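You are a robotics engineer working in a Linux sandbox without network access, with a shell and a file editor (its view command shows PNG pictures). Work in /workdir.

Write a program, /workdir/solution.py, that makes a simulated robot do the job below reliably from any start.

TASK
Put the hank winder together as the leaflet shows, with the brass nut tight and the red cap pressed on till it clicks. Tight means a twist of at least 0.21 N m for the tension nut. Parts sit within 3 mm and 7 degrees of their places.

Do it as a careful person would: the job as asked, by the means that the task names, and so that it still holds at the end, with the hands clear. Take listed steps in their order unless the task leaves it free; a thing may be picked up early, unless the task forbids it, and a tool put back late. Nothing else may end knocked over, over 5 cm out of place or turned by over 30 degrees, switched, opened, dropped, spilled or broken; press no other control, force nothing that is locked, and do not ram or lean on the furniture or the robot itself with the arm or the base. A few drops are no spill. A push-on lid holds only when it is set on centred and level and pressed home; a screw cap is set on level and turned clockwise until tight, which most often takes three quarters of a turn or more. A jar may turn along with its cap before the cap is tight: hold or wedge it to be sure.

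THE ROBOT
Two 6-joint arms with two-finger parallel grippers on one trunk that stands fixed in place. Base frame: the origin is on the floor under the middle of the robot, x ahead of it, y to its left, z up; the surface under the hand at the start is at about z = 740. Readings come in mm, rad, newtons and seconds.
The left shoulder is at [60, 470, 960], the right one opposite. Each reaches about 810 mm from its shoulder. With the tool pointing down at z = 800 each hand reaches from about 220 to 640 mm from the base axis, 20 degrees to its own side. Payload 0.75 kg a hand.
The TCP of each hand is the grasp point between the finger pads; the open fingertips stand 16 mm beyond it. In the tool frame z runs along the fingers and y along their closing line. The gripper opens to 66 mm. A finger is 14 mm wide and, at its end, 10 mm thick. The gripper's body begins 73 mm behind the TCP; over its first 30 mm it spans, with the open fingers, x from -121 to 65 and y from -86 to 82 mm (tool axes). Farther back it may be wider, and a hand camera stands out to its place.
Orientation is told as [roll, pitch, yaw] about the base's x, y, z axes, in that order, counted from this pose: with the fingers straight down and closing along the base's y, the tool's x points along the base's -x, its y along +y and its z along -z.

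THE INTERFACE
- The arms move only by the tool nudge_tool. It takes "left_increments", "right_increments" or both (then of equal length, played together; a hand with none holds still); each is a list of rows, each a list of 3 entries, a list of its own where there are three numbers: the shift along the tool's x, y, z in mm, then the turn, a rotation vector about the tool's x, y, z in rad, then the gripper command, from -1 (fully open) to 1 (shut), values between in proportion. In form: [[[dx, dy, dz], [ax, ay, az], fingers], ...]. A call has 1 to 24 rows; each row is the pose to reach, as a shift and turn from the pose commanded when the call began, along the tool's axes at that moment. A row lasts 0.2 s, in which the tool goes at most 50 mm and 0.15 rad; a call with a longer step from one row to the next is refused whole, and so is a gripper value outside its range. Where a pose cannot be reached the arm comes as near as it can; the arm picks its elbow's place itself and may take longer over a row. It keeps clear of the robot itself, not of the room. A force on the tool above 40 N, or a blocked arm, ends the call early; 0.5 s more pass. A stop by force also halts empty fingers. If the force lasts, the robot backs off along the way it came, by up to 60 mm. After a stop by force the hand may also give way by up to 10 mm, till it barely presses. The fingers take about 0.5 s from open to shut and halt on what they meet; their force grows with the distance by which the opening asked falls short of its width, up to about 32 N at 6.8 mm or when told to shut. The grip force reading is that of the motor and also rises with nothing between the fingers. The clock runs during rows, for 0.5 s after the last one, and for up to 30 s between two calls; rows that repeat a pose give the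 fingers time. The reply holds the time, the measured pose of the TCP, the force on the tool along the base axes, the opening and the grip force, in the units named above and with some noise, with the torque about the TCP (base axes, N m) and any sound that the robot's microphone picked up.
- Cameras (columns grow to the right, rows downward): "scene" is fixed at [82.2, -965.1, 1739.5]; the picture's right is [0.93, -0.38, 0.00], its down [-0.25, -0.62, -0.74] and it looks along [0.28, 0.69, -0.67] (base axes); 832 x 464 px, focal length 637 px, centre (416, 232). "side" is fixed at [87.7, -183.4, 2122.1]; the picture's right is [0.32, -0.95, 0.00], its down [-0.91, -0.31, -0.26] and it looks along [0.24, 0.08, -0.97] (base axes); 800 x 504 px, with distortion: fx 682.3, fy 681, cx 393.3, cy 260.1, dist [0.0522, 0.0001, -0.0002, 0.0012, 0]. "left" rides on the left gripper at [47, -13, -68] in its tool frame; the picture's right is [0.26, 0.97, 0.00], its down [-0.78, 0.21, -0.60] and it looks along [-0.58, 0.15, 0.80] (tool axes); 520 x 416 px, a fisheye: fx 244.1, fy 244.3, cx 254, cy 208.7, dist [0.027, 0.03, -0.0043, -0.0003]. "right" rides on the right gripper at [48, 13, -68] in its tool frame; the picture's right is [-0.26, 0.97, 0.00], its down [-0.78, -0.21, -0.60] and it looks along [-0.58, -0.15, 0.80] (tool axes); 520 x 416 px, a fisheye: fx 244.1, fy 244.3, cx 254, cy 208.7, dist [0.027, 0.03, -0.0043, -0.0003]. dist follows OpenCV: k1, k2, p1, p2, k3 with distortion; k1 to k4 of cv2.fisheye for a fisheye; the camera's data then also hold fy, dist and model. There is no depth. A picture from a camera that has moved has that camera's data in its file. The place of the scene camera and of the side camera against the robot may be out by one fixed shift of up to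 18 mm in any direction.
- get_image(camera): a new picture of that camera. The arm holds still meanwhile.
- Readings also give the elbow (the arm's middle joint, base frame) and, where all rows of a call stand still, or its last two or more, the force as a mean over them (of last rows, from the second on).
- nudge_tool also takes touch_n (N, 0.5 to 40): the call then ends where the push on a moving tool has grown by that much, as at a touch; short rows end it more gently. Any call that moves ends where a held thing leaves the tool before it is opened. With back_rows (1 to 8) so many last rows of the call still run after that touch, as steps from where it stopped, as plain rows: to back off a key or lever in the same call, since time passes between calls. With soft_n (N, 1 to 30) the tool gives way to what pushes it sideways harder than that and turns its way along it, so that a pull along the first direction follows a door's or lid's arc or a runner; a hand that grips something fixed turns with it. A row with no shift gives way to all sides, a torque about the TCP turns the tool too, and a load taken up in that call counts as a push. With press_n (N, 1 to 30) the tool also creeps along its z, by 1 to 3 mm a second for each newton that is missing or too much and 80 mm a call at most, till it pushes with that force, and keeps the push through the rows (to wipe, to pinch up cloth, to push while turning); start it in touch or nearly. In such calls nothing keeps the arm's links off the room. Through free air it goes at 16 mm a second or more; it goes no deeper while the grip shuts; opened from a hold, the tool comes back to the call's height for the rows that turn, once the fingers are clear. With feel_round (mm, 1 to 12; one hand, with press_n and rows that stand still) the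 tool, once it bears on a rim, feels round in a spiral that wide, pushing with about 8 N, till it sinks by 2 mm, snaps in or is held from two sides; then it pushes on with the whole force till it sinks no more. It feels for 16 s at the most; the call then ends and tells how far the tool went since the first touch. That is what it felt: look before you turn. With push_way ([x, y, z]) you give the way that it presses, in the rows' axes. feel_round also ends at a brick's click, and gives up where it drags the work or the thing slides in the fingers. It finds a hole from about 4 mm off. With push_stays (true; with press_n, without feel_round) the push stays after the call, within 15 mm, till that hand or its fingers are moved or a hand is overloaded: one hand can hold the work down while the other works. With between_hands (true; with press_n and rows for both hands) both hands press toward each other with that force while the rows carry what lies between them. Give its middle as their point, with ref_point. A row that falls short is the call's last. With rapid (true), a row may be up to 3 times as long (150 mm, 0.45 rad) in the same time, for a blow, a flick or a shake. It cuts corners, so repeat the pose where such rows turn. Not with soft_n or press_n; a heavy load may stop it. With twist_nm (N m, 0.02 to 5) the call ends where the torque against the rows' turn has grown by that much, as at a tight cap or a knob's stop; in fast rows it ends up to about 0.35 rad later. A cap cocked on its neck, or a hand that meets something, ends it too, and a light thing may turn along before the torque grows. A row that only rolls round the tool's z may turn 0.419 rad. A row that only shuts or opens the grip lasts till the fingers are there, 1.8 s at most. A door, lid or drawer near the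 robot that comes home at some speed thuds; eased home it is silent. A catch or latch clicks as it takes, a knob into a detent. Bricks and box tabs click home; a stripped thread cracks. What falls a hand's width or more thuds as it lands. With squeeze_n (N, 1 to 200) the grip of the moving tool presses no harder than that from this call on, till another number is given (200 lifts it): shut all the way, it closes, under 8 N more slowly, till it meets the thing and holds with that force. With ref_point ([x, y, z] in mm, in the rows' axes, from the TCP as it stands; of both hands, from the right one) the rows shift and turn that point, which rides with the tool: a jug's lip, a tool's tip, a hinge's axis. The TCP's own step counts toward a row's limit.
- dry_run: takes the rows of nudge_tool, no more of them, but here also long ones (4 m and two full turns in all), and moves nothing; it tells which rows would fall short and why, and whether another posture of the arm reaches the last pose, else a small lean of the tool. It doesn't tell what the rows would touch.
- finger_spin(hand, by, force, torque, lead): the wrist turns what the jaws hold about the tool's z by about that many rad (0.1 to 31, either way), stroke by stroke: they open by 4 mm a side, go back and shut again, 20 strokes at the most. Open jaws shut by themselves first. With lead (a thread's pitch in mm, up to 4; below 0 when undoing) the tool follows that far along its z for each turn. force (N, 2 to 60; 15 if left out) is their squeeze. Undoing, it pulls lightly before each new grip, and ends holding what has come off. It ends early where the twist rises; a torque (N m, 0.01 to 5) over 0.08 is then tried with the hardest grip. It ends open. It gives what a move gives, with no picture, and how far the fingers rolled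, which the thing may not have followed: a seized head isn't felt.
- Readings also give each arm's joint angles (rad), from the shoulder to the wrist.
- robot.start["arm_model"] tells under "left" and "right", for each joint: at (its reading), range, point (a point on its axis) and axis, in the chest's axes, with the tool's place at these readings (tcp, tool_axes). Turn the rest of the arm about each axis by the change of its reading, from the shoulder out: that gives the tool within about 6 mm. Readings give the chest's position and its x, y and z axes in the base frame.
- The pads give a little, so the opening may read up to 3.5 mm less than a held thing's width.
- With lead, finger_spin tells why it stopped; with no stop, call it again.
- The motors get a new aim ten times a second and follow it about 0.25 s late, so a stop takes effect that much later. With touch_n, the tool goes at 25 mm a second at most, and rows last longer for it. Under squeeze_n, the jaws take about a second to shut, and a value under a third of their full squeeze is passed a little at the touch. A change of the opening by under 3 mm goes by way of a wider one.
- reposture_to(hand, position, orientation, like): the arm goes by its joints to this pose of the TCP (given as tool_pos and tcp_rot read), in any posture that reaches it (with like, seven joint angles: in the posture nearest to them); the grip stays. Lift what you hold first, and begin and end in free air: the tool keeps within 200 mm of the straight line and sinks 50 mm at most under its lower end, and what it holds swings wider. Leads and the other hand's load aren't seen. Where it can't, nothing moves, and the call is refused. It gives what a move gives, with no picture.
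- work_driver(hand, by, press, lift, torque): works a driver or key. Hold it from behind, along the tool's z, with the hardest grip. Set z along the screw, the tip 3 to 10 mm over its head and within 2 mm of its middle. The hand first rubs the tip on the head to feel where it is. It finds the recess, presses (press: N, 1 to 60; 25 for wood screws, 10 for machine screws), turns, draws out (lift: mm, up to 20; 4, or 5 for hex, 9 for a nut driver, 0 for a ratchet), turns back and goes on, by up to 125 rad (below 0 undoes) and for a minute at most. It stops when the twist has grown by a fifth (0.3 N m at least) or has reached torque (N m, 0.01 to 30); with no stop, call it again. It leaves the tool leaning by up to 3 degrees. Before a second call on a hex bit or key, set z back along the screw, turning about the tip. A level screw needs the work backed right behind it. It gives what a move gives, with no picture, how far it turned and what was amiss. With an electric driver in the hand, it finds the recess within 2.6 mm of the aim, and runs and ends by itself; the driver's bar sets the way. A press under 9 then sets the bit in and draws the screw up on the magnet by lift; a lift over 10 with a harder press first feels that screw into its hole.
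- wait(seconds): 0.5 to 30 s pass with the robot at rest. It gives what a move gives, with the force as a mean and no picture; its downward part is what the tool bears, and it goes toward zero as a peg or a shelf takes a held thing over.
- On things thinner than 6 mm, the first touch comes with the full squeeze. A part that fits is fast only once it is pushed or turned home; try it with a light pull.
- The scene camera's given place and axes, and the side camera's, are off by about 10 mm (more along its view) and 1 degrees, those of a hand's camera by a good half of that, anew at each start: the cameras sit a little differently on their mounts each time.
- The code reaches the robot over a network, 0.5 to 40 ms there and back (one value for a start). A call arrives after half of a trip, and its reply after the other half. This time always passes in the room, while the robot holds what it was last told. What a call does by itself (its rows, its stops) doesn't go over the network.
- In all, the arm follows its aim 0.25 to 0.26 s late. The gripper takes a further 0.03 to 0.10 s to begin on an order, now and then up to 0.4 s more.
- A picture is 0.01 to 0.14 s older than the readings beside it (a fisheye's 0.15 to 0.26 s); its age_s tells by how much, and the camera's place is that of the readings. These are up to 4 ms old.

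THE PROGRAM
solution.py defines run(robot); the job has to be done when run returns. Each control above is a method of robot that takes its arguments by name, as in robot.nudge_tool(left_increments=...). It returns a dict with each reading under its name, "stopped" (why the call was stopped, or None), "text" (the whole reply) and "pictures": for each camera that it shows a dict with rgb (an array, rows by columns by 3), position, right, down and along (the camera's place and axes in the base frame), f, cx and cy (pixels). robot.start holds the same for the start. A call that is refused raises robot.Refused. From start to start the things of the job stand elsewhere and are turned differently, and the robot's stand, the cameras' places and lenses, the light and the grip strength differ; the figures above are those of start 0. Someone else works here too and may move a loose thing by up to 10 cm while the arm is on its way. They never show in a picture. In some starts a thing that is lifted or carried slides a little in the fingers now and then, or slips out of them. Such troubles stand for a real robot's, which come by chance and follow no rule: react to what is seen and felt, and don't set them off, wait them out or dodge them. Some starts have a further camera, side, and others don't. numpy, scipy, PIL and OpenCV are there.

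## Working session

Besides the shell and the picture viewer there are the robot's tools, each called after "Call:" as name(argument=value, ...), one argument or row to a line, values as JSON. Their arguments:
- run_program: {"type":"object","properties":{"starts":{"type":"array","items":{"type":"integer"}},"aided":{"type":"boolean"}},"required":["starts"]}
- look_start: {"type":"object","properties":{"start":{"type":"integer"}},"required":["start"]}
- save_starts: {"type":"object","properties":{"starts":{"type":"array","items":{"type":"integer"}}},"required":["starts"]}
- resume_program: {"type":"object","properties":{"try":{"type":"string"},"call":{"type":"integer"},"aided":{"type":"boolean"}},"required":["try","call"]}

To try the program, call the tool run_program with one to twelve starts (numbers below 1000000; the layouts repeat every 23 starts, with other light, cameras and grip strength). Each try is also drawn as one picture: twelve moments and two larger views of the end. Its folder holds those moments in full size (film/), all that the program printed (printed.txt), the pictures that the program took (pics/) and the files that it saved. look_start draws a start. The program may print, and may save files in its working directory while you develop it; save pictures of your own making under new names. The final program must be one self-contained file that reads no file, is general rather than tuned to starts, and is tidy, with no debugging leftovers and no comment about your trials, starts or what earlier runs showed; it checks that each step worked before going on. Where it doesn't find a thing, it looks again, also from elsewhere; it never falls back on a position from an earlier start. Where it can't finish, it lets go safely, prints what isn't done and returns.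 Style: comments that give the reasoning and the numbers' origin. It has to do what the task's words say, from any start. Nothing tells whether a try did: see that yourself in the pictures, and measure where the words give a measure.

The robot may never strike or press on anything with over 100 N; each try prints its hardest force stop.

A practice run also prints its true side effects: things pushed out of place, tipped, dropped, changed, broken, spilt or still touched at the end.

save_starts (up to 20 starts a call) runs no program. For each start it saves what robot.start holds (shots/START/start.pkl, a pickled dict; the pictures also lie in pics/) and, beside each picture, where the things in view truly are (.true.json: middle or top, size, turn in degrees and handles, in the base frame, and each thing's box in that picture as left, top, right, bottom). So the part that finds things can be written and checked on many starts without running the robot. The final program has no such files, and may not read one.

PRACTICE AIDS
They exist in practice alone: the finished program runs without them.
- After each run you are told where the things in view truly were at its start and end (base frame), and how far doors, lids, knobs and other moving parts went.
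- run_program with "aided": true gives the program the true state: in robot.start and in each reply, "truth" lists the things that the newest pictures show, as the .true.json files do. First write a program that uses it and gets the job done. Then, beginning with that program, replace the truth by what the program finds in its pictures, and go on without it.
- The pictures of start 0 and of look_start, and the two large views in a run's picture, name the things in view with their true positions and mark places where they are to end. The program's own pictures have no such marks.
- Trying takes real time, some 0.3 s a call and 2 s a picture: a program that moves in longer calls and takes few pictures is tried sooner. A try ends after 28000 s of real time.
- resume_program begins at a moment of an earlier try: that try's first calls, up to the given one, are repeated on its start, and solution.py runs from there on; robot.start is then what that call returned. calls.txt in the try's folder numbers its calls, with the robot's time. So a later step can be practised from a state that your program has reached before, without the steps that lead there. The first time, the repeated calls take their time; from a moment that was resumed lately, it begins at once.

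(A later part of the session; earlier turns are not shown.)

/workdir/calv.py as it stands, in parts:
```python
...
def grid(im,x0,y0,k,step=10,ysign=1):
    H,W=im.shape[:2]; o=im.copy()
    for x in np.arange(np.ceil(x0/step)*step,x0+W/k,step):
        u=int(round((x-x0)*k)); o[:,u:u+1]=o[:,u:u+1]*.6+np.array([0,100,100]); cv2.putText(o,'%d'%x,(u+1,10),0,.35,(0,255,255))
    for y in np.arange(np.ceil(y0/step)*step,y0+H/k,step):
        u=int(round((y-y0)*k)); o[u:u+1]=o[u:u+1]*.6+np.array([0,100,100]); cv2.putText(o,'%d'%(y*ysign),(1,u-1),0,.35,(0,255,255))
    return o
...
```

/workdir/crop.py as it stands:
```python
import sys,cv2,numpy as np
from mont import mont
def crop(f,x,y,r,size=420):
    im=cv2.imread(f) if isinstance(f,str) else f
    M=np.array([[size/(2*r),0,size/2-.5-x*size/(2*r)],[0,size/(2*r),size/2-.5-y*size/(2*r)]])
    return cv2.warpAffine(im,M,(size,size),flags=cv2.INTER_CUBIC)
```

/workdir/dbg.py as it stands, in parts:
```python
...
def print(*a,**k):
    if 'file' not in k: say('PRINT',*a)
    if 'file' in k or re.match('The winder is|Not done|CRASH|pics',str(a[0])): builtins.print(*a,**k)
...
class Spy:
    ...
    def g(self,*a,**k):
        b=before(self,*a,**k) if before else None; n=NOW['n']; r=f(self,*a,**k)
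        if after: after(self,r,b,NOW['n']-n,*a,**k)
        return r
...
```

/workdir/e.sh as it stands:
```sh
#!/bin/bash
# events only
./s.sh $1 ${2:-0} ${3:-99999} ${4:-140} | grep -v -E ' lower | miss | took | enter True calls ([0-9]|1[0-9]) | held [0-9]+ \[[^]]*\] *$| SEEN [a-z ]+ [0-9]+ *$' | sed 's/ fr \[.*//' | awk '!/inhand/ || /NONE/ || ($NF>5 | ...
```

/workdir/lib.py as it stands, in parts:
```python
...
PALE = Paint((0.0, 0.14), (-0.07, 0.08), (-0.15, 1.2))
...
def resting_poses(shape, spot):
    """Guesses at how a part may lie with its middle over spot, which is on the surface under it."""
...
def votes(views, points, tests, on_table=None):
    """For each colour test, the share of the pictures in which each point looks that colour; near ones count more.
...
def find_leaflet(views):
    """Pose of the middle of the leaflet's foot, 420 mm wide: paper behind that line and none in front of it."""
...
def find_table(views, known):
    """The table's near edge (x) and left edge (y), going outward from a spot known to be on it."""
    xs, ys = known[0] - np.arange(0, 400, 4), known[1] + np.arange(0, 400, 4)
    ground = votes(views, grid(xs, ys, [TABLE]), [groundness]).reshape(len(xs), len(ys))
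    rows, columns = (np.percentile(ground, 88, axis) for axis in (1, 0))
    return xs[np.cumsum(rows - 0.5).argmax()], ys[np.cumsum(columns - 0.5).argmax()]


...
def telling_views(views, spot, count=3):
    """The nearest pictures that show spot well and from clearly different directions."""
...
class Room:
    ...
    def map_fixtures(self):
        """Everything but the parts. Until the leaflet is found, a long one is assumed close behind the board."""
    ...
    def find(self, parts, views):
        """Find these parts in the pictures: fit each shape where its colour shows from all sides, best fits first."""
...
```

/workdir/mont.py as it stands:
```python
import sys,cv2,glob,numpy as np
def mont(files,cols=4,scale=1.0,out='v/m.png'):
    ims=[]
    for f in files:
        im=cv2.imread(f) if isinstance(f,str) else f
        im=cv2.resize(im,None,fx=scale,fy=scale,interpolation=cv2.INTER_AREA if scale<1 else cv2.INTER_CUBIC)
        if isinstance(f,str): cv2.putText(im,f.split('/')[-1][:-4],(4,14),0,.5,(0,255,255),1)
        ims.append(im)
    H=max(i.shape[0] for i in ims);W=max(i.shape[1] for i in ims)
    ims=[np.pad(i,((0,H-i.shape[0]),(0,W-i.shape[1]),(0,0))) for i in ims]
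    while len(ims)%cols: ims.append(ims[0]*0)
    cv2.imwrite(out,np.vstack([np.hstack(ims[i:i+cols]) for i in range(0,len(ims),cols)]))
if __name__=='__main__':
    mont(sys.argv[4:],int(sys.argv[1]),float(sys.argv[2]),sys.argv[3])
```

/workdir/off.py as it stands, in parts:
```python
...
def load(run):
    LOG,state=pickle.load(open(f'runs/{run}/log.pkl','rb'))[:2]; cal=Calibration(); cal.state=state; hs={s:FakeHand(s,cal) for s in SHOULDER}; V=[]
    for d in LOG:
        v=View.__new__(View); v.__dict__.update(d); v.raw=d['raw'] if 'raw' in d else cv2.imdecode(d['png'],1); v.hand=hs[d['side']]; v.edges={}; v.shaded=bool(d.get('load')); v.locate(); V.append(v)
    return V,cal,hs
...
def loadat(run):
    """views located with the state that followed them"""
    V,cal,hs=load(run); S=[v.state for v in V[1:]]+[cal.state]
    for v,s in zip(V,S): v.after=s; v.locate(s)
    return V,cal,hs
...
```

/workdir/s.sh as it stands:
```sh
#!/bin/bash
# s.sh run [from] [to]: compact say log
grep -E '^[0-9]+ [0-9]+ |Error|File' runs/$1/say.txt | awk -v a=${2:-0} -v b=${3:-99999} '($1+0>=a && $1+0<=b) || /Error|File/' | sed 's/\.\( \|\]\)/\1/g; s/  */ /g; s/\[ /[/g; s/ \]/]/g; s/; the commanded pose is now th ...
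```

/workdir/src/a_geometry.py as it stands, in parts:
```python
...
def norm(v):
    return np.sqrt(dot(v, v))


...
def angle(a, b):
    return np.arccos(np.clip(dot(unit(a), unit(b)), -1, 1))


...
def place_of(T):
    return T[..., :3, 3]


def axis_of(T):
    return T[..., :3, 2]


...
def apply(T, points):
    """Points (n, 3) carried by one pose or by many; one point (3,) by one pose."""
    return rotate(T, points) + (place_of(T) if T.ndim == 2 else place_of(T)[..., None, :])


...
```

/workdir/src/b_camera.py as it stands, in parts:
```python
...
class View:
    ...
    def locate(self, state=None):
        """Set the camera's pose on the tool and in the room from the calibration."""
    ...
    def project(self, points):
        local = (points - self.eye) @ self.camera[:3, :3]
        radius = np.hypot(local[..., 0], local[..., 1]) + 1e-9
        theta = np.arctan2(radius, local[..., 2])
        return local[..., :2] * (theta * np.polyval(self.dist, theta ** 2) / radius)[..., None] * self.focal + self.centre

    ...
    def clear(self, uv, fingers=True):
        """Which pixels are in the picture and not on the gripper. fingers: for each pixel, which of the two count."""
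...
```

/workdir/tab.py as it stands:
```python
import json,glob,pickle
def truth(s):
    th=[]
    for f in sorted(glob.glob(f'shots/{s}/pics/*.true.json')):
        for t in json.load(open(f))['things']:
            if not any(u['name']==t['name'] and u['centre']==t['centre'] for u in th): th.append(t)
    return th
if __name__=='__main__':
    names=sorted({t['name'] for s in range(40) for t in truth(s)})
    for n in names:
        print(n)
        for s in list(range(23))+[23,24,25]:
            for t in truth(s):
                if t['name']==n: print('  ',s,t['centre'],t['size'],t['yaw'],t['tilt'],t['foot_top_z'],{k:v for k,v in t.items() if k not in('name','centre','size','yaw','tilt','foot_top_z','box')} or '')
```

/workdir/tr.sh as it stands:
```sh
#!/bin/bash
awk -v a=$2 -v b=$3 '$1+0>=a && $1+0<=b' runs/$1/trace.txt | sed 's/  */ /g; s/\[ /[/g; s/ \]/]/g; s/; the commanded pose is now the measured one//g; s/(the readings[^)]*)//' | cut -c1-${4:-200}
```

```bash
cd /workdir && ./e.sh 017_start18 | tail -90
```

```text
531 1075 plates [468.5 98.5 0 460 -261.7 0]
533 1082 MOVE 87 bush [343.3 -46.4 762.8] tilt 0 r lean -0 z 13 cost 0.0 final
559 1120 inhand 89 [-0.4 0.1 0.4] tilt -0.4 err [1.4 0.2 -0.9]
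600 1192 search 108 ['winding arm [436.5 292.3 748.1] tilt 0']
603 1204 MOVE 108 winding arm [436.3 292.4 748.1] tilt 0 l lean -5 z 11 cost 4.4 relay tilt 0
627 1254 MOVE 111 winding arm [409.4 7.9 758.5] tilt 1 r lean 5 z 7 cost 0.4 final
655 1300 inhand 113 [8.1 -1 27] tilt 25.7 
655 1300 held 113 [1.2 -14.4 -24.5] DOUBT
659 1310 base 114 True [-2.7 -0 -0.1]
676 1330 base 115 True [2.5 0 0.1]
680 1337 arm 0.0 [0 -0 0]
685 1353 MOVE 117 red cap [600.8 148.2 758.5] tilt 0 l lean -20 z 8 cost 2.3 relay tilt 0
715 1419 MOVE 121 red cap [343.5 -46.3 760.8] tilt 2 r lean -0 z 8 cost 0.7 final
740 1452 ! r heard: snap
741 1454 press 2 True [-0.1 0.1 2.2]
748 1470 MOVE 124 peg [614.9 210.3 773.6] tilt 0 l lean -15 z 23 cost 2.2 relay tilt 0
774 1519 MOVE 127 peg [335.2 -29.7 782.5] tilt 0 r lean -0 z 23 cost 0.0 final
786 1541 arm -0.0 [0 0 0]
806 1562 arm 0.0 [0 0 0]
808 1568 arm 0.0 [0.1 0.1 0]
810 1573 arm 0.1 [0.2 0.3 0]
810 1573 NOT SEEN peg 130 +4
810 1573 PRINT The peg: it is not seen in its place.
813 1584 plates [468.4 98.6 0 460.1 -261.6 0]
817 1592 search 136 ['peg [459.5 -260 787.6] tilt 0']
819 1597 MOVE 136 peg [459.5 -260.3 787.6] tilt 0 r lean -0 z 50 cost 1.3 final
829 1613 arm -0.0 [0 0 0]
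843 1628 inhand 138 [-0.3 0 0.3] tilt -0.1 err [0.7 -0.4 -0.7]
847 1635 arm -0.0 [0 0 0]
849 1641 arm 0.0 [0.1 0.2 0]
851 1646 arm 0.0 [0.2 0.3 0]
851 1646 NOT SEEN peg 139 +4
851 1646 PRINT The peg: it is not seen in its place.
854 1655 plates [468.2 98.4 0 459.7 -261.8 0]
858 1663 search 145 ['peg [459.4 -261.7 787.5] tilt 0']
860 1668 MOVE 145 peg [459.5 -261.9 787.5] tilt 0 r lean -0 z 50 cost 1.3 final
870 1684 arm -0.0 [-0 0 0]
889 1707 arm 0.0 [-0 -0 0]
891 1713 arm 0.1 [0.1 0.1 0]
893 1718 arm 0.1 [0.1 0.2 0]
893 1718 NOT SEEN peg 148 +4
893 1718 PRINT The peg: it is not seen in its place.
896 1727 plates [468.1 98.4 0 459.6 -261.9 0]
900 1735 search 154 ['peg [458 -261.4 787.5] tilt 0']
902 1740 MOVE 154 peg [458 -261.5 787.5] tilt 0 r lean -0 z 50 cost 1.3 final
912 1755 arm 0.0 [-0 -0 0]
927 1774 arm 0.0 [-0 -0 0]
929 1779 arm 0.0 [0 0.3 0]
931 1784 arm 0.0 [0.1 0.5 0]
931 1784 NOT SEEN peg 157 +4
931 1784 PRINT The peg: it is not seen in its place.
934 1793 plates [468.3 98.5 0 459.8 -261.7 0]
938 1801 search 163 ['peg [457.8 -261.6 787.5] tilt 0']
941 1809 MOVE 163 peg [458 -261.6 787.6] tilt 0 r lean -0 z 50 cost 1.3 final
951 1824 arm 0.0 [0 -0 0]
965 1839 inhand 165 [0.1 -0.1 0.3] tilt -0.0 err [0.7 -1.3 -0.5]
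969 1846 arm 0.0 [-0 -0 0]
971 1852 arm 0.0 [0.1 0.2 0]
973 1856 arm 0.1 [0.1 0.3 0]
973 1856 NOT SEEN peg 166 +4
973 1856 PRINT The peg: it is not seen in its place.
976 1866 plates [468.2 98.3 0 459.6 -262 0]
980 1874 search 172 ['peg [458.8 -262.5 787.5] tilt 0']
982 1879 MOVE 172 peg [459 -262.8 787.6] tilt 0 r lean -0 z 50 cost 1.3 final
993 1895 arm 0.0 [-0 -0 0]
1011 1917 arm 0.0 [-0 -0 0]
1013 1922 arm 0.1 [0.1 0.1 0]
1015 1927 arm 0.1 [0.1 0.3 0]
1015 1927 NOT SEEN peg 175 +4
1015 1927 PRINT The peg: it is not seen in its place.
1018 1938 plates [468.3 98.3 0 459.5 -261.9 0]
1022 1947 search 181 ['peg [436.7 -286.9 762.7] tilt 86']
1022 1947 PRINT The peg: no way to take hold of it at [437 -287 763].
1024 1953 plates [468.5 97.4 0 459.9 -262.9 0]
1028 1962 search 184 ['peg [436.5 -287.2 763.1] tilt 85']
1028 1962 PRINT The peg: no way to take hold of it at [436 -287 763].
1031 1970 plates [468.7 99.7 0 461.5 -261.1 0]
1035 1978 search 187 ['peg [436.6 -287.1 763.6] tilt 84']
1039 1997 ! r 2 : the force on the tool passed its limit at 43 N 
1041 2005 ! r 16 : the force on the tool passed its limit at 40 N 
1043 2012 ! r 16 : the force on the tool passed its limit at 40 N 
1044 2016 PRINT The peg: the way is blocked.
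1048 2032 plates [468.3 98.3 0 459.6 -261.9 0]
1048 2032 PRINT The peg: no way to take hold of it at [437 -287 764].
1050 2035 plates [468.2 98.6 0 459.7 -261.6 0]
1054 2042 search 191 ['peg [436.6 -287.3 763.5] tilt 87']
1054 2042 PRINT The peg: no way to take hold of it at [437 -287 764].
1056 2049 plates [468.8 98.2 0 460.3 -262.1 0]
1056 2049 PRINT Not done: the peg could not be found Not on the winder: peg, peg.
1057 2054 PRINT pics 192 cpu 246 mem 360 fitted 8
```

```bash
cd /workdir && mkdir -p bak && rm -rf bak/src_017 && cp -r src bak/src_017 && ./s.sh 017_start18 560 686; ./tr.sh 017_start18 626 680 170
```

```text
563 1126 SEEN bush 90 
600 1192 search 108 ['winding arm [436.5 292.3 748.1] tilt 0']
603 1204 MOVE 108 winding arm [436.3 292.4 748.1] tilt 0 l lean -5 z 11 cost 4.4 relay tilt 0
608 1212 miss [-0 0.4 0.6]
610 1216 took w 28.9
613 1225 inhand 109 [-0.1 -0.6 1.1] tilt 0.0 
618 1233 lower set_down 2.5 from [1.2 2.1 14.7] to [1.5 -1.8 10.7] F 6
627 1254 MOVE 111 winding arm [409.4 7.9 758.5] tilt 1 r lean 5 z 7 cost 0.4 final
632 1261 miss [0.3 -0.3 -1.2]
634 1265 took w 27.7
638 1280 inhand 112 [-0.6 0.8 -1.2] tilt 0.5 
649 1294 lower enter 2.5 from [-0.7 -0.5 12.4] to [0.7 0.2 -0.2] F 6
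649 1294 enter True calls 11 fr [1.2 1.2 1 1.1 0.9 1.5]
651 1297 lower insert 12 from [0 0 12.4] to [0.1 0.9 0.2] F 7
654 1300 lower insert 3 from [0.1 0.7 4.4] to [0 -1.2 1.4] F 10
655 1300 inhand 113 [8.1 -1 27] tilt 25.7 
655 1300 held 113 [1.2 -14.4 -24.5] DOUBT
659 1310 base 114 True [-2.7 -0 -0.1]
659 1310 inhand 114 [0.2 -0 0.5] tilt -0.4 
670 1324 lower enter 2.5 from [-0.9 -0 11.9] to [-0.9 0.3 -0.4] F 4
670 1324 enter True calls 11 fr [1.1 1.2 0.8 1.7 0.7 1.3]
672 1327 lower insert 12 from [0 0 12.2] to [0.8 -0.5 -0.4] F 6
675 1330 lower insert 3 from [-0.1 0.4 3.7] to [0.2 -0 2.2] F 10
676 1330 base 115 True [2.5 0 0.1]
676 1330 inhand 115 [-0 -0.3 -0.4] tilt -0.0 err [-3.1 0.2 2.6]
676 1330 held 115 [-3.1 0.2 2.6] 
680 1337 SEEN winding arm 116 
680 1337 arm 0.0 [0 -0 0]
685 1353 MOVE 117 red cap [600.8 148.2 758.5] tilt 0 l lean -20 z 8 cost 2.3 relay tilt 0
626 1253.8 r 12 [410.7 1.6 804.5] F [3.7 4.3 6.2] w 65.7 q [0.91 0.99 0.83 0.08 1.26 2.48] 
628 1256.8 r 6 [410.4 -1.1 788.3] F [21.3 26.6 -6.] w 41.8 q [0.91 0.99 0.88 0.07 1.19 2.47] 
629 1258.5 r 6 [410.5 -1.2 776.1] F [2. 2. 6.2] w 41.8 q [0.91 1. 0.89 0.07 1.17 2.48] 
630 1259.5 r 2 [410. -1.9 772.1] F [-3.5 -5.7 6.] w 41.8 q [0.91 1.01 0.89 0.07 1.17 2.48] 
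631 1260.4 r 2 [411.2 -0.2 769.4] F [5.9 8.5 4.7] w 41.8 q [0.91 1.02 0.89 0.07 1.15 2.47] 
632 1261.4 r 2 [411.1 -0.9 767.5] F [2.5 4.5 3.9] w 41.8 q [0.91 1.02 0.9 0.07 1.15 2.47] 
633 1262.5 r 3 {'squeeze_n': 200} [411.3 -0.7 767.3] F [-19.1 -22.2 3.8] w 27.7 q [0.91 1.02 0.89 0.07 1.15 2.47] 
634 1264.7 r 8 [412.5 0. 796.9] F [5.4 7.1 -9.2] w 27.7 q [0.91 0.97 0.88 0.07 1.2 2.48] 
635 1270.3 r 24 [431.4 -99.4 887.6] F [18.8 19. -1.5] w 27.7 q [0.78 0.64 1.2 0.03 1.26 1.42] 
636 1275.7 r 24 [451.3 -246.5 874.4] F [18.3 11. -4.] w 27.7 q [0.53 0.44 1.58 -0.04 1.12 -0.23] 
637 1279.9 r 18 [459.3 -325.6 851.7] F [3.6 1.6 6.6] w 27.7 q [0.37 0.42 1.7 -0.07 1.06 -1.16] 
639 1284.2 r 5 [458.8 -326.1 839.4] F [2.5 1.6 5.3] w 27.7 q [0.37 0.44 1.72 -0.06 1.02 -1.15] 
640 1285.1 r 2 [459.1 -326.9 832.9] F [-2.6 -0.8 4.5] w 27.7 q [0.37 0.46 1.72 -0.07 1.01 -1.15] 
641 1286.1 r 2 [459. -326.2 831.8] F [-4.7 -1.7 4.4] w 27.7 q [0.37 0.46 1.72 -0.06 1. -1.16] 
642 1287.1 r 2 [460.1 -325.7 831.8] F [-4.2 -1.6 4.4] w 27.7 q [0.37 0.46 1.72 -0.07 1. -1.15] 
643 1288.0 r 2 [460.5 -325.7 831.6] F [0.6 1.9 4.8] w 27.7 q [0.37 0.46 1.72 -0.07 1. -1.15] 
644 1289.0 r 2 [459.3 -326.7 830.9] F [-11.9 -3.3 1.1] w 27.7 q [0.37 0.46 1.72 -0.07 1. -1.15] 
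645 1289.9 r 2 [460.6 -325.9 827.8] F [0. 0.7 4.3] w 27.7 q [0.37 0.47 1.72 -0.06 0.99 -1.15] 
646 1290.9 r 2 [460.2 -326.6 824.7] F [-5.7 -0.4 2.7] w 27.7 q [0.37 0.47 1.72 -0.06 0.99 -1.15] 
647 1291.8 r 2 [460.3 -326. 823.] F [-0.2 -0.4 5.] w 27.7 q [0.37 0.48 1.72 -0.06 0.98 -1.15] 
648 1292.8 r 2 [460.1 -325.5 821.1] F [-4. -2.9 5.1] w 27.7 q [0.37 0.48 1.72 -0.06 0.98 -1.15] 
649 1293.8 r 2 [460.8 -326.1 818.3] F [-1.5 0.1 5.9] w 27.7 q [0.37 0.49 1.72 -0.06 0.97 -1.15] 
650 1295.3 r 5 [460.9 -325.3 811.8] F [-1.1 0.9 6.5] w 27.7 q [0.37 0.5 1.72 -0.06 0.96 -1.14] 
651 1296.9 r 5 [460.9 -325.3 806.2] F [0.3 1.5 7.4] w 27.7 q [0.37 0.52 1.72 -0.06 0.95 -1.14] 
652 1297.8 r 2 [460.9 -325.5 803.4] F [0.4 2.5 6.9] w 27.7 q [0.37 0.52 1.73 -0.06 0.94 -1.14] 
653 1298.8 r 2 [460.6 -327.3 800.4] F [-5.7 0. 5.7] w 27.7 q [0.37 0.53 1.73 -0.07 0.94 -1.15] 
654 1299.8 r 2 [460.8 -327.3 800.3] F [-3.6 -2.1 9.8] w 27.7 q [0.37 0.53 1.73 -0.07 0.94 -1.15] 
656 1303.8 r 7 [460.8 -326.8 813.3] F [-2.8 -0.5 -12.] w 27.7 q [0.37 0.5 1.72 -0.07 0.98 -1.15] 
657 1309.3 r 24 [462.1 -333.6 884.3] F [17.7 3.5 -3.8] w 27.7 q [0.15 0.32 1.81 0.46 1. -1.67] 
658 1310.0 r 1 [459.6 -333. 878.7] F [1.9 -0.7 5.2] w 27.7 q [0.15 0.33 1.82 0.46 0.99 -1.67] 
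660 1313.9 r 5 [459. -332.7 868.8] F [2.1 -0.6 5.7] w 27.7 q [0.15 0.34 1.83 0.46 0.96 -1.69] 
661 1314.9 r 2 [457.7 -332.4 863.6] F [-0.3 -0.6 5.1] w 27.7 q [0.16 0.35 1.83 0.47 0.96 -1.68] 
662 1315.8 r 2 [458.6 -333.7 863.] F [1.5 0.8 6.9] w 27.7 q [0.15 0.35 1.83 0.47 0.96 -1.69] 
663 1316.8 r 2 [458.7 -333.7 862.4] F [3.9 0.2 5.1] w 27.7 q [0.15 0.35 1.83 0.47 0.95 -1.69] 
664 1317.8 r 2 [457.7 -333. 861.9] F [3.5 -1.5 5.2] w 27.7 q [0.16 0.35 1.84 0.47 0.95 -1.69] 
665 1318.7 r 2 [457.6 -333. 861.5] F [-8.2 -0.3 2.9] w 27.7 q [0.16 0.35 1.84 0.47 0.95 -1.69] 
666 1319.7 r 2 [457.9 -333.1 859.5] F [-4.5 -1.2 4.9] w 27.7 q [0.16 0.36 1.84 0.47 0.95 -1.7] 
667 1320.6 r 2 [458.7 -332.9 857.] F [-2.7 0. 4.8] w 27.7 q [0.16 0.36 1.84 0.47 0.94 -1.7] 
668 1321.6 r 2 [459.7 -333.1 855.8] F [2.6 0.8 6.5] w 27.7 q [0.16 0.37 1.84 0.47 0.94 -1.7] 
669 1322.5 r 2 [458.4 -332.7 851.5] F [-3.9 -2.6 4.6] w 27.7 q [0.16 0.38 1.84 0.47 0.94 -1.7] 
670 1323.5 r 2 [458. -332.6 849.2] F [-8.9 -1. 3.6] w 27.7 q [0.16 0.38 1.84 0.47 0.94 -1.7] 
671 1325.7 r 8 [457.4 -333.1 843.1] F [2.3 0.2 6.1] w 27.7 q [0.16 0.39 1.85 0.48 0.9 -1.72] 
672 1327.4 r 6 [458.2 -333.3 836.6] F [1.5 -0.6 5.8] w 27.7 q [0.16 0.4 1.86 0.49 0.89 -1.72] 
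673 1328.4 r 2 [457.5 -332.6 833.7] F [0.8 -1.5 4.5] w 27.7 q [0.16 0.41 1.86 0.49 0.88 -1.74] 
674 1329.3 r 2 [457.6 -332.6 832.5] F [1.4 -1.8 7.2] w 27.7 q [0.16 0.41 1.86 0.49 0.88 -1.73] 
675 1330.3 r 2 [457.9 -332.9 832.2] F [-3.9 -2.8 9.6] w 27.7 q [0.16 0.41 1.86 0.49 0.88 -1.73] 
677 1333.6 r 3 [456.9 -332.6 830.2] F [-4. -0.8 3.6] w 42.6 q [0.16 0.42 1.86 0.49 0.88 -1.73] 
678 1335.6 r 7 [458.7 -332.5 856.5] F [0.5 0.5 -10.9] w 42.6 q [0.16 0.36 1.84 0.46 0.94 -1.68] 
679 1336.9 r 3 [459.2 -332.2 857.4] F [3.2 0.4 -9.2] w 65.7 q [0.16 0.36 1.84 0.46 0.94 -1.68] 
```

View /workdir/runs/017_start18/film.png

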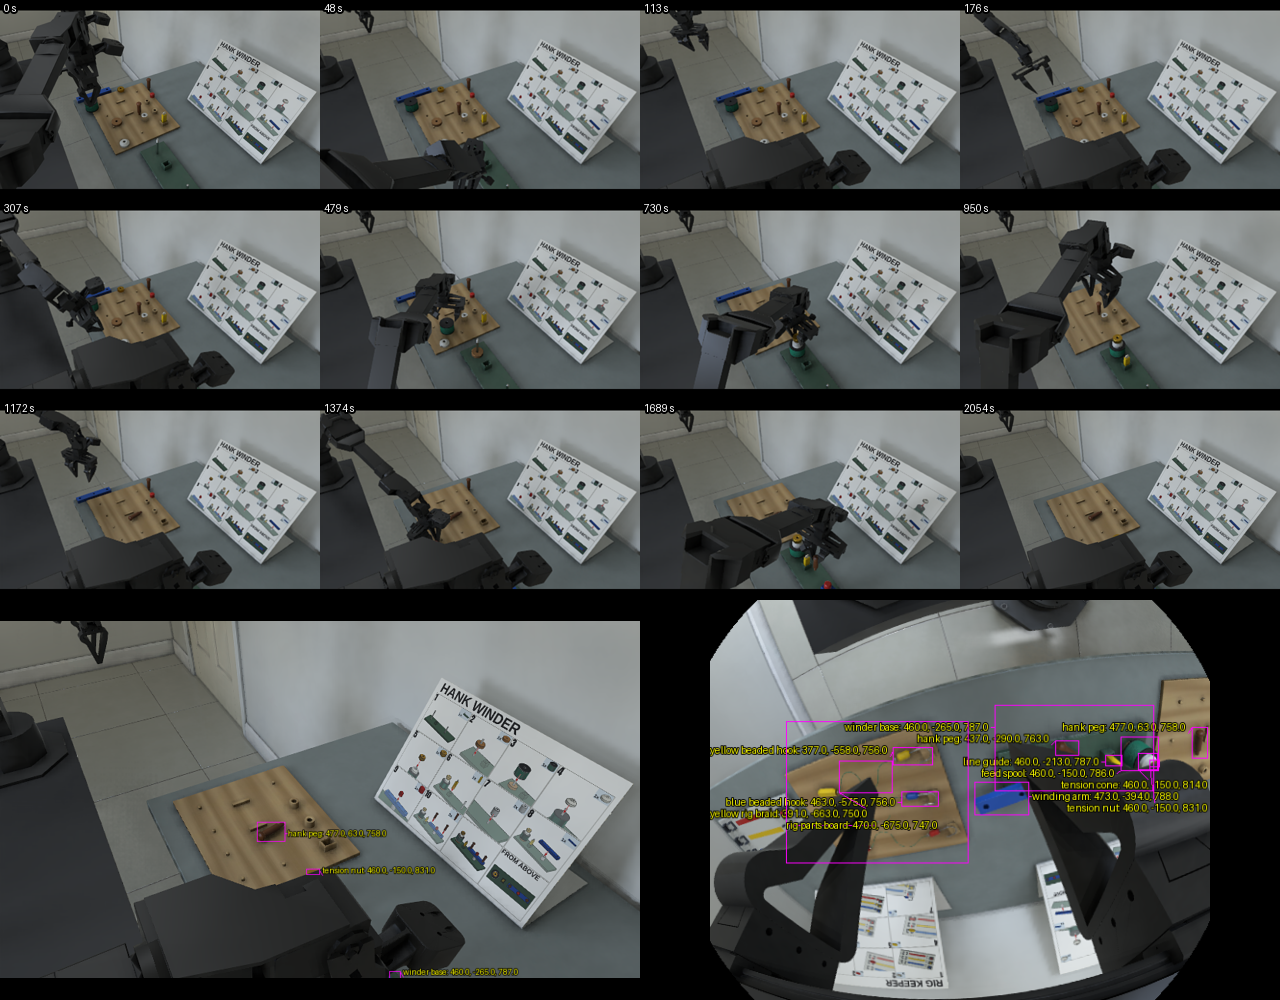

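```bash
cd /workdir && ls -la runs/*/log.pkl | awk '{print $5/1e6, $9}' | tr '\n' ';'; echo; ./e.sh 017_start18 0 563; cat t11.py t15.py; sed -n 60,100p off.py
```

```text
17.0553 runs/005_start0/log.pkl;0.81742 runs/007_start2/log.pkl;20.1987 runs/008_start0/log.pkl;20.199 runs/008_start22/log.pkl;0.000445 runs/009_start1/log.pkl;0.000445 runs/009_start14/log.pkl;0.000445 runs/009_start16/log.pkl;12.3475 runs/009_start20/log.pkl;0.000445 runs/009_start21/log.pkl;12.3468 runs/009_start3/log.pkl;0.000445 runs/009_start4/log.pkl;12.3468 runs/009_start5/log.pkl;0.000445 runs/009_start6/log.pkl;0.000445 runs/009_start8/log.pkl;0.000445 runs/009_start9/log.pkl;25.9958 runs/010_start10/log.pkl;0.652191 runs/011_start10/log.pkl;0.652061 runs/012_start10/log.pkl;1.30339 runs/013_start10/log.pkl;24.3695 runs/014_start10/log.pkl;24.3994 runs/014_start18/log.pkl;21.3166 runs/015_start17/log.pkl;26.9198 runs/015_start2/log.pkl;23.6242 runs/016_start1/log.pkl;22.45 runs/016_start14/log.pkl;35.9316 runs/016_start3/log.pkl;25.4788 runs/016_start4/log.pkl;30.248 runs/016_start5/log.pkl;25.0178 runs/016_start6/log.pkl;26.9693 runs/016_start7/log.pkl;24.5701 runs/016_start8/log.pkl;12.8206 runs/016_start9/log.pkl;25.2985 runs/017_start0/log.pkl;21.9081 runs/017_start10/log.pkl;28.9883 runs/017_start11/log.pkl;28.3782 runs/017_start12/log.pkl;31.3766 runs/017_start13/log.pkl;20.9533 runs/017_start15/log.pkl;26.5605 runs/017_start16/log.pkl;27.7283 runs/017_start17/log.pkl;25.2938 runs/017_start2/log.pkl;24.619 runs/017_start3/log.pkl;29.1027 runs/017_start9/log.pkl;
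3 6 plates [476.4 84.1 0 466.5 -275 0]
104 309 search 36 ['winding arm NONE']
104 309 survey 36 leaflet [750.8 -148.9 740] missing ['winding arm']
113 337 search 39 ['cork washer [449.2 27.9 755] tilt 0']
113 337 PRINT The cork washer: not where it was: cork washer.
116 345 plates [468.9 98.2 0 460.6 -261.1 0]
120 358 MOVE 40 cork washer [449 28 755] tilt 0 r lean 15 z 6 cost 1.8 final
161 431 MOVE 44 spool [335.4 207 769.8] tilt 0 l lean -5 z 20 cost 2.4 relay tilt 0
186 476 MOVE 47 spool [416.1 15.7 769.1] tilt 0 r lean -10 z 20 cost 0.4 final
223 530 MOVE 51 cone [376.9 -46.4 757.1] tilt 0 r lean -0 z 6 cost 0.0 final
255 582 MOVE 55 nut [489.7 253.6 758.6] tilt 0 l lean -0 z 11 cost 2.0 relay tilt 0
279 625 MOVE 58 nut [343.9 9.1 758.4] tilt 0 r lean -0 z 11 cost 0.0 final
321 675 enter True calls 33
323 676 inhand 60 [-0.4 0.1 0.3] tilt -1.0 err [0.6 -0.3 -0]
379 807 ! r 6 : the torque grew by the amount asked
400 825 screw True [9, 1, 14, 10, 7, 10, 4, 14, 'T', 10, 35, 37, 39, 37, 36, 38, 38, 38, 35, 35, 35, 32, 46, 41, 45, True]
403 833 MOVE 64 line guide [558.8 -26.6 775] tilt 0 r lean 35 z 30 cost 3.2 relay tilt 0
435 887 search 70 ['line guide [344.6 -44.1 775] tilt 0']
435 887 PRINT The line guide: not where it was: line guide.
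437 893 plates [468.6 98.2 0 460 -262.1 0]
439 897 MOVE 71 line guide [344.8 -44.2 775] tilt 0 r lean -0 z 30 cost 0.0 final
476 951 plates [468.2 98.1 0 459.7 -262.1 0]
485 975 search 79 ['bush [501.2 33.1 763] tilt 0']
485 975 PRINT The bush: not where it was: bush.
488 985 plates [468.7 98.2 0 460.2 -262.2 0]
492 998 MOVE 80 bush [501 33.8 762.8] tilt 0 l lean -15 z 13 cost 2.2 relay tilt 0
528 1063 search 86 ['peg [475.7 65.9 757.9] tilt 86']
528 1063 PRINT The bush: not where it was: peg.
531 1075 plates [468.5 98.5 0 460 -261.7 0]
533 1082 MOVE 87 bush [343.3 -46.4 762.8] tilt 0 r lean -0 z 13 cost 0.0 final
559 1120 inhand 89 [-0.4 0.1 0.4] tilt -0.4 err [1.4 0.2 -0.9]
from off import *
import sys
# t11.py run idx views: overlay of part idx's pose as known after each view
ims=[]
for a in sys.argv[1:]:
    run,idx,ns=a.split(':'); V,cal,hs=loadat(run); idx=int(idx); shape=Room(cal).parts[idx].shape
    for n in map(int,ns.split(',')):
        v=V[n]; T=V[n+1].parts[idx][0] if n+1<len(V) else None
        if T is None: T=next(w.parts[idx][0] for w in V[n::-1] if w.parts[idx][0] is not None)
        ims.append(overlay(v,shape,T,300,text=f'{run[4:]} {n}'))
mont(ims,4)
from off import *
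import sys
# t15.py run:views  raw pictures
ims=[];cache={}
for a in sys.argv[1:]:
    run,ns=a.split(':')
    if run not in cache: cache[run]=loadat(run)
    for n in map(int,ns.split(',')):
        im=cache[run][0][n].raw[...,::-1].copy(); cv2.putText(im,f'{run[4:]} {n}',(2,14),0,.5,(0,255,255)); ims.append(im)
mont(ims,3)
    V,cal,hs=load(run); S=[v.state for v in V[1:]]+[cal.state]
    for v,s in zip(V,S): v.after=s; v.locate(s)
    return V,cal,hs
SH={s.name:s for s in NAMES.values()}
def inhand(v):
    name,gt,T0=v.load; shape=SH[name]
    G=np.array([at(BITE+sh)@about(Y,t*DEG)@at(-BITE)@inv(gt) for sh in [(0,0,0)]+[(x,0,z) for x in(-4,4) for z in(-4,4)] for t in(0,-12,12,-28,28)])
    return shape,Fit(shape,[v],v.tool@G,(4,3,2,1.2,.8),(6,.5,6,.015,.3,.015),v.tool)
```

```bash
cd /workdir && cat > t23.py <<'E'
from off import *
import sys
# t23.py run x y z shape views: crops round a spot
run=sys.argv[1]; c=np.array(eval(sys.argv[2]),float); shape=eval(sys.argv[3]); V,cal,hs=loadat(run); ns=eval(sys.argv[4]); ims=[]
r0=float(sys.argv[5]) if len(sys.argv)>5 else max(shape.radius,shape.height/2)*1.35+15
for n in ns:
    v=V[n]; uv=v.project(c)
    if not v.clear(uv[None])[0] or norm(v.eye-c)>330: continue
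    im=crop(v.raw[...,::-1].copy(),*uv,244/norm(v.eye-c)*r0,240); cv2.putText(im,f'{n} {norm(v.eye-c):.0f}',(2,12),0,.42,(0,255,255)); ims.append(im)
mont(ims[:15],5)
E
python t23.py 017_start11 "(342,200,754)" BUSH "range(36)"
```

```text
(no output)
```

View /workdir/v/m.png

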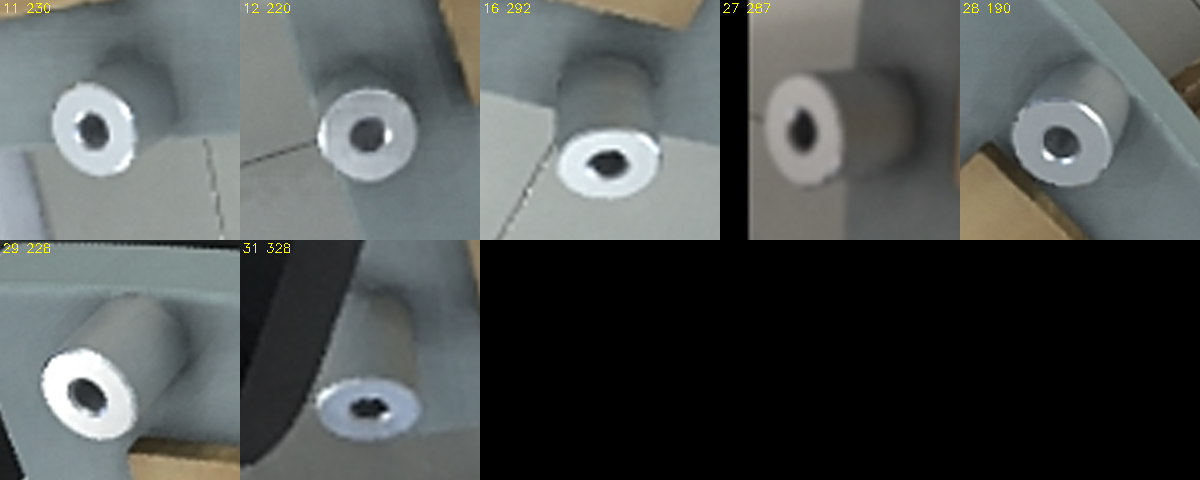

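```bash
cd /workdir && cat > t24.py <<'E'
from off import *
import sys
# t24.py run shape spot first last: why is a part not found
run=sys.argv[1]; shape=eval(sys.argv[2]); c=np.array(eval(sys.argv[3]),float); a,b=int(sys.argv[4]),int(sys.argv[5])
V,cal,hs=load(run); EX=pickle.load(open(f'runs/{run}/log.pkl','rb'))[2]; room=Room(cal); cal.state=V[min(b,len(V)-1)].state; parts=V[min(b,len(V)-1)].parts; V=V[a:b]
for v in V: v.locate()
if 'room' in EX: room.leaflet,room.near_edge,room.left_edge=EX['room']
else: room.leaflet=find_leaflet(V); room.near_edge,room.left_edge=find_table(V,place_of(room.board))
room.map_fixtures(); print('edges',room.near_edge,room.left_edge)
f0=Room.fit
def fit(s,shape,views,g):
    f=f0(s,shape,views,g); print(' cand',apply(g[0],shape.middle).round(),'->',apply(f.pose,shape.middle).round(),'tilt %.0f q %.2f s %.0f'%(np.degrees(angle(axis_of(f.pose),Z)),f.quality,f.score),[V.index(v)+a for v in views]); return f
Room.fit=fit
P=[p for p in room.parts if p.shape is shape]; room.find(P,V)
print('at truth'); room.fit(shape,telling_views(V,c+12*Z),resting_poses(shape,c))
test=paleness if shape.paints[0] is PALE else shape.paints[0]
for h in (9,22,28,40): print(h,votes(V,c+h*Z+grid((-9,0,9),(-9,0,9),[0]),[test],room.on_table)[0])
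E
python t24.py 017_start11 BUSH "(342,200,740)" 0 19;python t24.py 017_start11 BUSH "(342,200,740)" 19 36; python t24.py 014_start18 ARM "(374,291,740)" 0 19
```

```text
edges 284.939409862583 210.1306119318892
 cand [351.  97. 763.] -> [351.  96. 756.] tilt 74 q 0.74 s 21 [18, 10, 1]
 cand [ 765. -389.  754.] -> [ 768. -388.  758.] tilt 36 q 0.09 s 8 [14, 0, 17]
at truth
 cand [342. 200. 754.] -> [341. 200. 754.] tilt 0 q 0.57 s 54 [12, 11, 1]
9 [0.17 0.09 0.   0.2  0.6  0.   0.23 0.17 0.  ]
22 [0.24 0.31 0.   0.6  0.   0.   0.29 0.23 0.  ]
28 [0.74 0.35 0.   0.73 0.   0.   0.17 0.24 0.  ]
40 [0.31 0.   0.   0.59 0.   0.   0.28 0.19 0.  ]
edges 284.939409862583 210.1306119318892
 cand [351.  96. 763.] -> [351.  95. 759.] tilt 33 q 0.37 s 18 [35, 26, 28]
 cand [ 748. -369.  754.] -> [ 751. -373.  755.] tilt 62 q 0.20 s 8 [32, 28]
at truth
 cand [342. 200. 754.] -> [341. 199. 754.] tilt 0 q 0.66 s 55 [28, 29, 27]
9 [0.24 0.04 0.   0.02 0.3  0.07 0.08 0.27 0.  ]
22 [0.16 0.35 0.   0.28 0.27 0.29 0.13 0.15 0.03]
28 [0.34 0.34 0.   0.43 0.   0.47 0.38 0.39 0.03]
40 [0.   0.2  0.23 0.   0.49 0.34 0.   0.26 0.  ]Traceback (most recent call last):
  File "/workdir/t24.py", line 5, in <module>
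    V,cal,hs=load(run); EX=pickle.load(open(f'runs/{run}/log.pkl','rb'))[2]; room=Room(cal); cal.state=V[min(b,len(V)-1)].state; parts=V[min(b,len(V)-1)].parts; V=V[a:b]
                                                                                                                                       ^^^^^^^^^^^^^^^^^^^^^^^^
AttributeError: 'View' object has no attribute 'parts'
```

```bash
cd /workdir && sed -i 's/ parts=V\[min(b,len(V)-1)\].parts;//' t24.py && python t24.py 014_start18 ARM "(374,291,740)" 0 19; python t23.py 014_start18 "(374,291,748)" ARM "range(36)"
```

```text
edges 280.30028041439897 265.8170661129416
 cand [397. 264. 748.] -> [397. 269. 760.] tilt 90 q 0.06 s -70 [12, 11, 13]
at truth
 cand [374. 291. 748.] -> [371. 291. 748.] tilt 0 q 0.70 s 194 [12, 11, 13]
9 [0.89 0.91 0.83 0.9  0.63 0.91 0.9  0.91 0.96]
22 [0.95 0.95 0.74 0.92 0.72 0.74 0.96 0.96 0.75]
28 [0.82 0.44 0.61 0.83 0.46 0.64 0.86 0.73 0.67]
40 [0.71 0.72 0.28 0.67 0.68 0.32 0.67 0.68 0.33]
```

View /workdir/v/m.png

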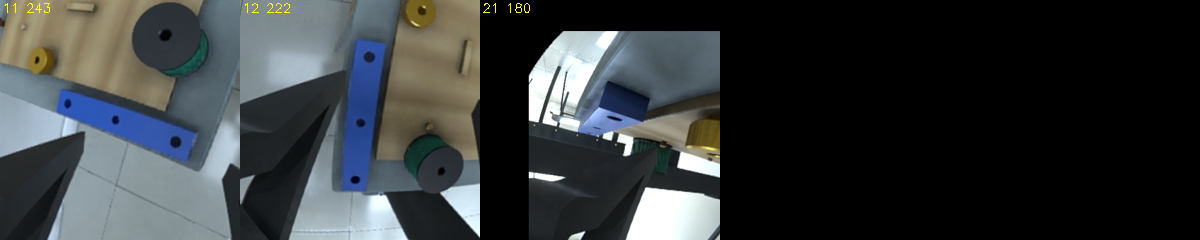

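```bash
cd /workdir && ./s.sh 017_start18 476 530; ./tr.sh 017_start18 488 520 150; for s in 0 3 9 13 2 10 12 15 16 17; do echo "== $s"; ./s.sh 017_start$s | grep -E 'PRINT|NOT SEEN|DOUBT|NONE|STRAIGHT|FINGERTIPS|missing \[.+\]|force on|thud|pop|enter False' | grep -v -E 'pics|put together' | cut -c1-110; done
```

```text
476 951 plates [468.2 98.1 0 459.7 -262.1 0]
476 951 SEEN line guide 74 
485 975 search 79 ['bush [501.2 33.1 763] tilt 0']
485 975 PRINT The bush: not where it was: bush.
488 985 plates [468.7 98.2 0 460.2 -262.2 0]
492 998 MOVE 80 bush [501 33.8 762.8] tilt 0 l lean -15 z 13 cost 2.2 relay tilt 0
501 1010 miss [0.5 0.1 -0.7]
503 1013 took w 24.8
506 1019 inhand 81 [-3 -0.1 0.7] tilt -1.2 
513 1027 lower set_down 2.5 from [-0 0.2 17.4] to [0.7 -1.8 9.1] F 11
528 1063 search 86 ['peg [475.7 65.9 757.9] tilt 86']
528 1063 PRINT The bush: not where it was: peg.
489 991.5 r 18 [278.2 -470.7 1034.7] F [13.7 1.5 5.1] w 65.8 q [-0.04 -0.46 2.1 0.04 1.5 -0.03] 
490 996.9 l 24 [494.4 32.4 832.2] F [-13.2 12.1 3.3] w 65.6 q [0.73 0.95 0.84 0.2 1.14 -0.52] 
491 998.2 l 4 [504.4 29.4 822.2] F [-9.6 8.1 2.4] w 65.6 q [0.72 0.98 0.82 0.21 1.1 -0.54] 
493 1000.8 l 6 [502.8 29.3 806.8] F [5.1 -3.8 4.7] w 39.6 q [0.73 0.99 0.84 0.21 1.06 -0.53] 
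494 1001.8 l 2 [501.2 32.1 800.9] F [-16.1 12.8 2.5] w 39.6 q [0.72 1. 0.84 0.21 1.07 -0.53] 
495 1002.8 l 2 [501.9 32.2 800.] F [-11.2 11. 3.5] w 39.6 q [0.72 1. 0.84 0.2 1.07 -0.53] 
496 1003.7 l 2 [502.9 30.5 800.4] F [-10.5 8.2 4.9] w 39.6 q [0.72 1.01 0.83 0.21 1.07 -0.54] 
497 1005.5 l 6 [503.8 29.9 793.4] F [-4. 2.9 4.7] w 39.6 q [0.72 1.01 0.84 0.21 1.04 -0.54] 
498 1007.0 l 5 [504.1 30.4 786.1] F [3.7 -5. 5.] w 39.6 q [0.72 1.02 0.86 0.22 1.01 -0.54] 
499 1008.0 l 2 [502.8 31.2 781.1] F [-22.1 19.5 3.5] w 39.6 q [0.72 1.03 0.85 0.22 1.02 -0.55] 
500 1009.0 l 2 [504.3 30.4 781.2] F [-6.1 6.3 4.6] w 39.6 q [0.72 1.03 0.85 0.21 1.01 -0.55] 
501 1009.9 l 2 [503.4 31.3 777.1] F [8. -5.9 2.] w 39.6 q [0.72 1.03 0.86 0.21 1. -0.55] 
502 1011.1 l 3 {'squeeze_n': 200} [503.6 30.3 778.8] F [-15.9 13.6 2.4] w 24.8 q [0.72 1.03 0.86 0.22 1. -0.55] 
503 1013.2 l 8 [506. 28. 813.8] F [16.5 -13.8 -7.3] w 24.8 q [0.72 0.98 0.85 0.21 1.04 -0.54] 
504 1018.6 l 24 [342.1 -46.4 800.7] F [3.3 -4.7 5.1] w 24.8 q [1.05 0.83 1.16 0.06 0.88 0.03] 
505 1019.4 l 1 [344.7 -47.6 799.] F [-2.3 2.1 4.] w 24.8 q [1.05 0.84 1.16 0.06 0.86 0.04] 
507 1021.4 l 6 [342.9 -45.5 784.5] F [-10.2 16. 3.] w 24.8 q [1.05 0.87 1.15 0.07 0.86 0.03] 
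508 1022.4 l 2 [343.4 -46. 782.5] F [-7.6 11.5 4.4] w 24.8 q [1.05 0.87 1.15 0.08 0.86 0.02] 
509 1023.4 l 2 [343.7 -46.9 780.4] F [1. 0.7 5.1] w 24.8 q [1.05 0.88 1.15 0.08 0.85 0.02] 
510 1024.3 l 2 [342.8 -46.1 776.6] F [-7.8 15.2 3.6] w 24.8 q [1.05 0.89 1.15 0.07 0.85 0.02] 
511 1025.4 l 2 [343.6 -47.1 776.4] F [-4.6 7.6 6.4] w 24.8 q [1.05 0.89 1.15 0.07 0.85 0.03] 
512 1026.4 l 2 [343.7 -47.2 776.4] F [-5.6 8.4 8.1] w 24.8 q [1.05 0.89 1.15 0.07 0.85 0.03] 
513 1027.3 l 2 [343.9 -47.4 776.3] F [-9.8 14.2 10.7] w 24.8 q [1.05 0.89 1.15 0.08 0.85 0.02] 
514 1028.5 l 3 [343.3 -45.9 770.1] F [-5.9 9.6 3.2] w 39.8 q [1.05 0.9 1.15 0.08 0.85 0.02] 
515 1030.8 l 9 [343.3 -45.4 815.9] F [-0.1 1.3 -9.5] w 39.8 q [1.05 0.82 1.13 0.07 0.95 0.02] 
516 1032.2 l 3 [344. -45.6 817.5] F [-0.1 -0.7 -8.3] w 65.6 q [1.04 0.82 1.13 0.08 0.95 0.02] 
518 1039.7 l 24 [291.4 396.8 1005.6] F [11.4 -3.8 1.] w 65.6 q [0.24 -0.41 2.16 0.08 1.33 0.12] 
519 1041.3 l 5 [282. 461.7 1030.2] F [2.9 -1.4 -8.6] w 65.6 q [-0.02 -0.46 2.12 0.07 1.47 0.] 
520 1046.7 r 24 [346.3 -48.6 812.2] F [3. 2.8 5.5] w 65.8 q [0.96 0.73 1.3 0.02 1.13 0.03] 
== 0
136 338 ! r 21 : the force on the tool passed its limit at 40 N 
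460 895 PRINT The winding arm: not where it was: winding arm.
618 1164 ! r heard: pop
682 1229 enter False calls 73 fr [0.9 1 0.7 1.8 0.6 1]
716 1266 ! r heard: pop
796 1346 enter False calls 111 fr [0.5 1.2 0.9 0.9 0.7 0.6]
832 1397 FINGERTIPS True
882 1485 STRAIGHTENED
898 1519 STRAIGHTENED
== 3
259 540 PRINT The nut: not where it was: nut.
297 596 ! r 6 : the force on the tool passed its limit at 40 N 
== 9
136 340 PRINT The spool: not where it was: spool.
461 894 NOT SEEN nut 52 +5
563 1076 PRINT The bush: not where it was: bush.
670 1277 PRINT The winding arm: it is not between the fingers.
848 1574 ! r heard: pop
880 1616 FINGERTIPS True
== 13
240 533 PRINT The cone: not where it was: cone.
540 1060 PRINT The winding arm: the fingers closed to 30.9 mm, not to its 28 mm.
797 1526 STRAIGHTENED
818 1563 STRAIGHTENED
839 1601 STRAIGHTENED
== 2
112 297 PRINT The spool: not where it was: spool.
124 331 PRINT The spool: not where it was: spool.
== 10
158 384 PRINT The spool: not where it was: spool.
410 814 PRINT The winding arm: the fingers closed to 30.4 mm, not to its 28 mm.
612 1150 STRAIGHTENED
== 12
231 483 PRINT The nut: it is not between the fingers.
258 557 PRINT The nut: not where it was: nut.
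459 927 NOT SEEN nut 54 +4
501 998 PRINT The line guide: not where it was: line guide.
539 1073 PRINT The line guide: not where it was: line guide.
816 1525 PRINT The peg: the fingers are held up.
== 15
337 683 PRINT The line guide: not where it was: line guide.
== 16
414 757 PRINT The line guide: not where it was: line guide.
712 1228 enter False calls 65 fr [1.4 1 0.6 1.1 1.1 0.8]
868 1487 STRAIGHTENED
== 17
487 979 PRINT The bush: not where it was: bush.
500 1015 PRINT The bush: not where it was: bush.
513 1051 PRINT The bush: not where it was: bush.
526 1086 PRINT The bush: not where it was: bush.
```

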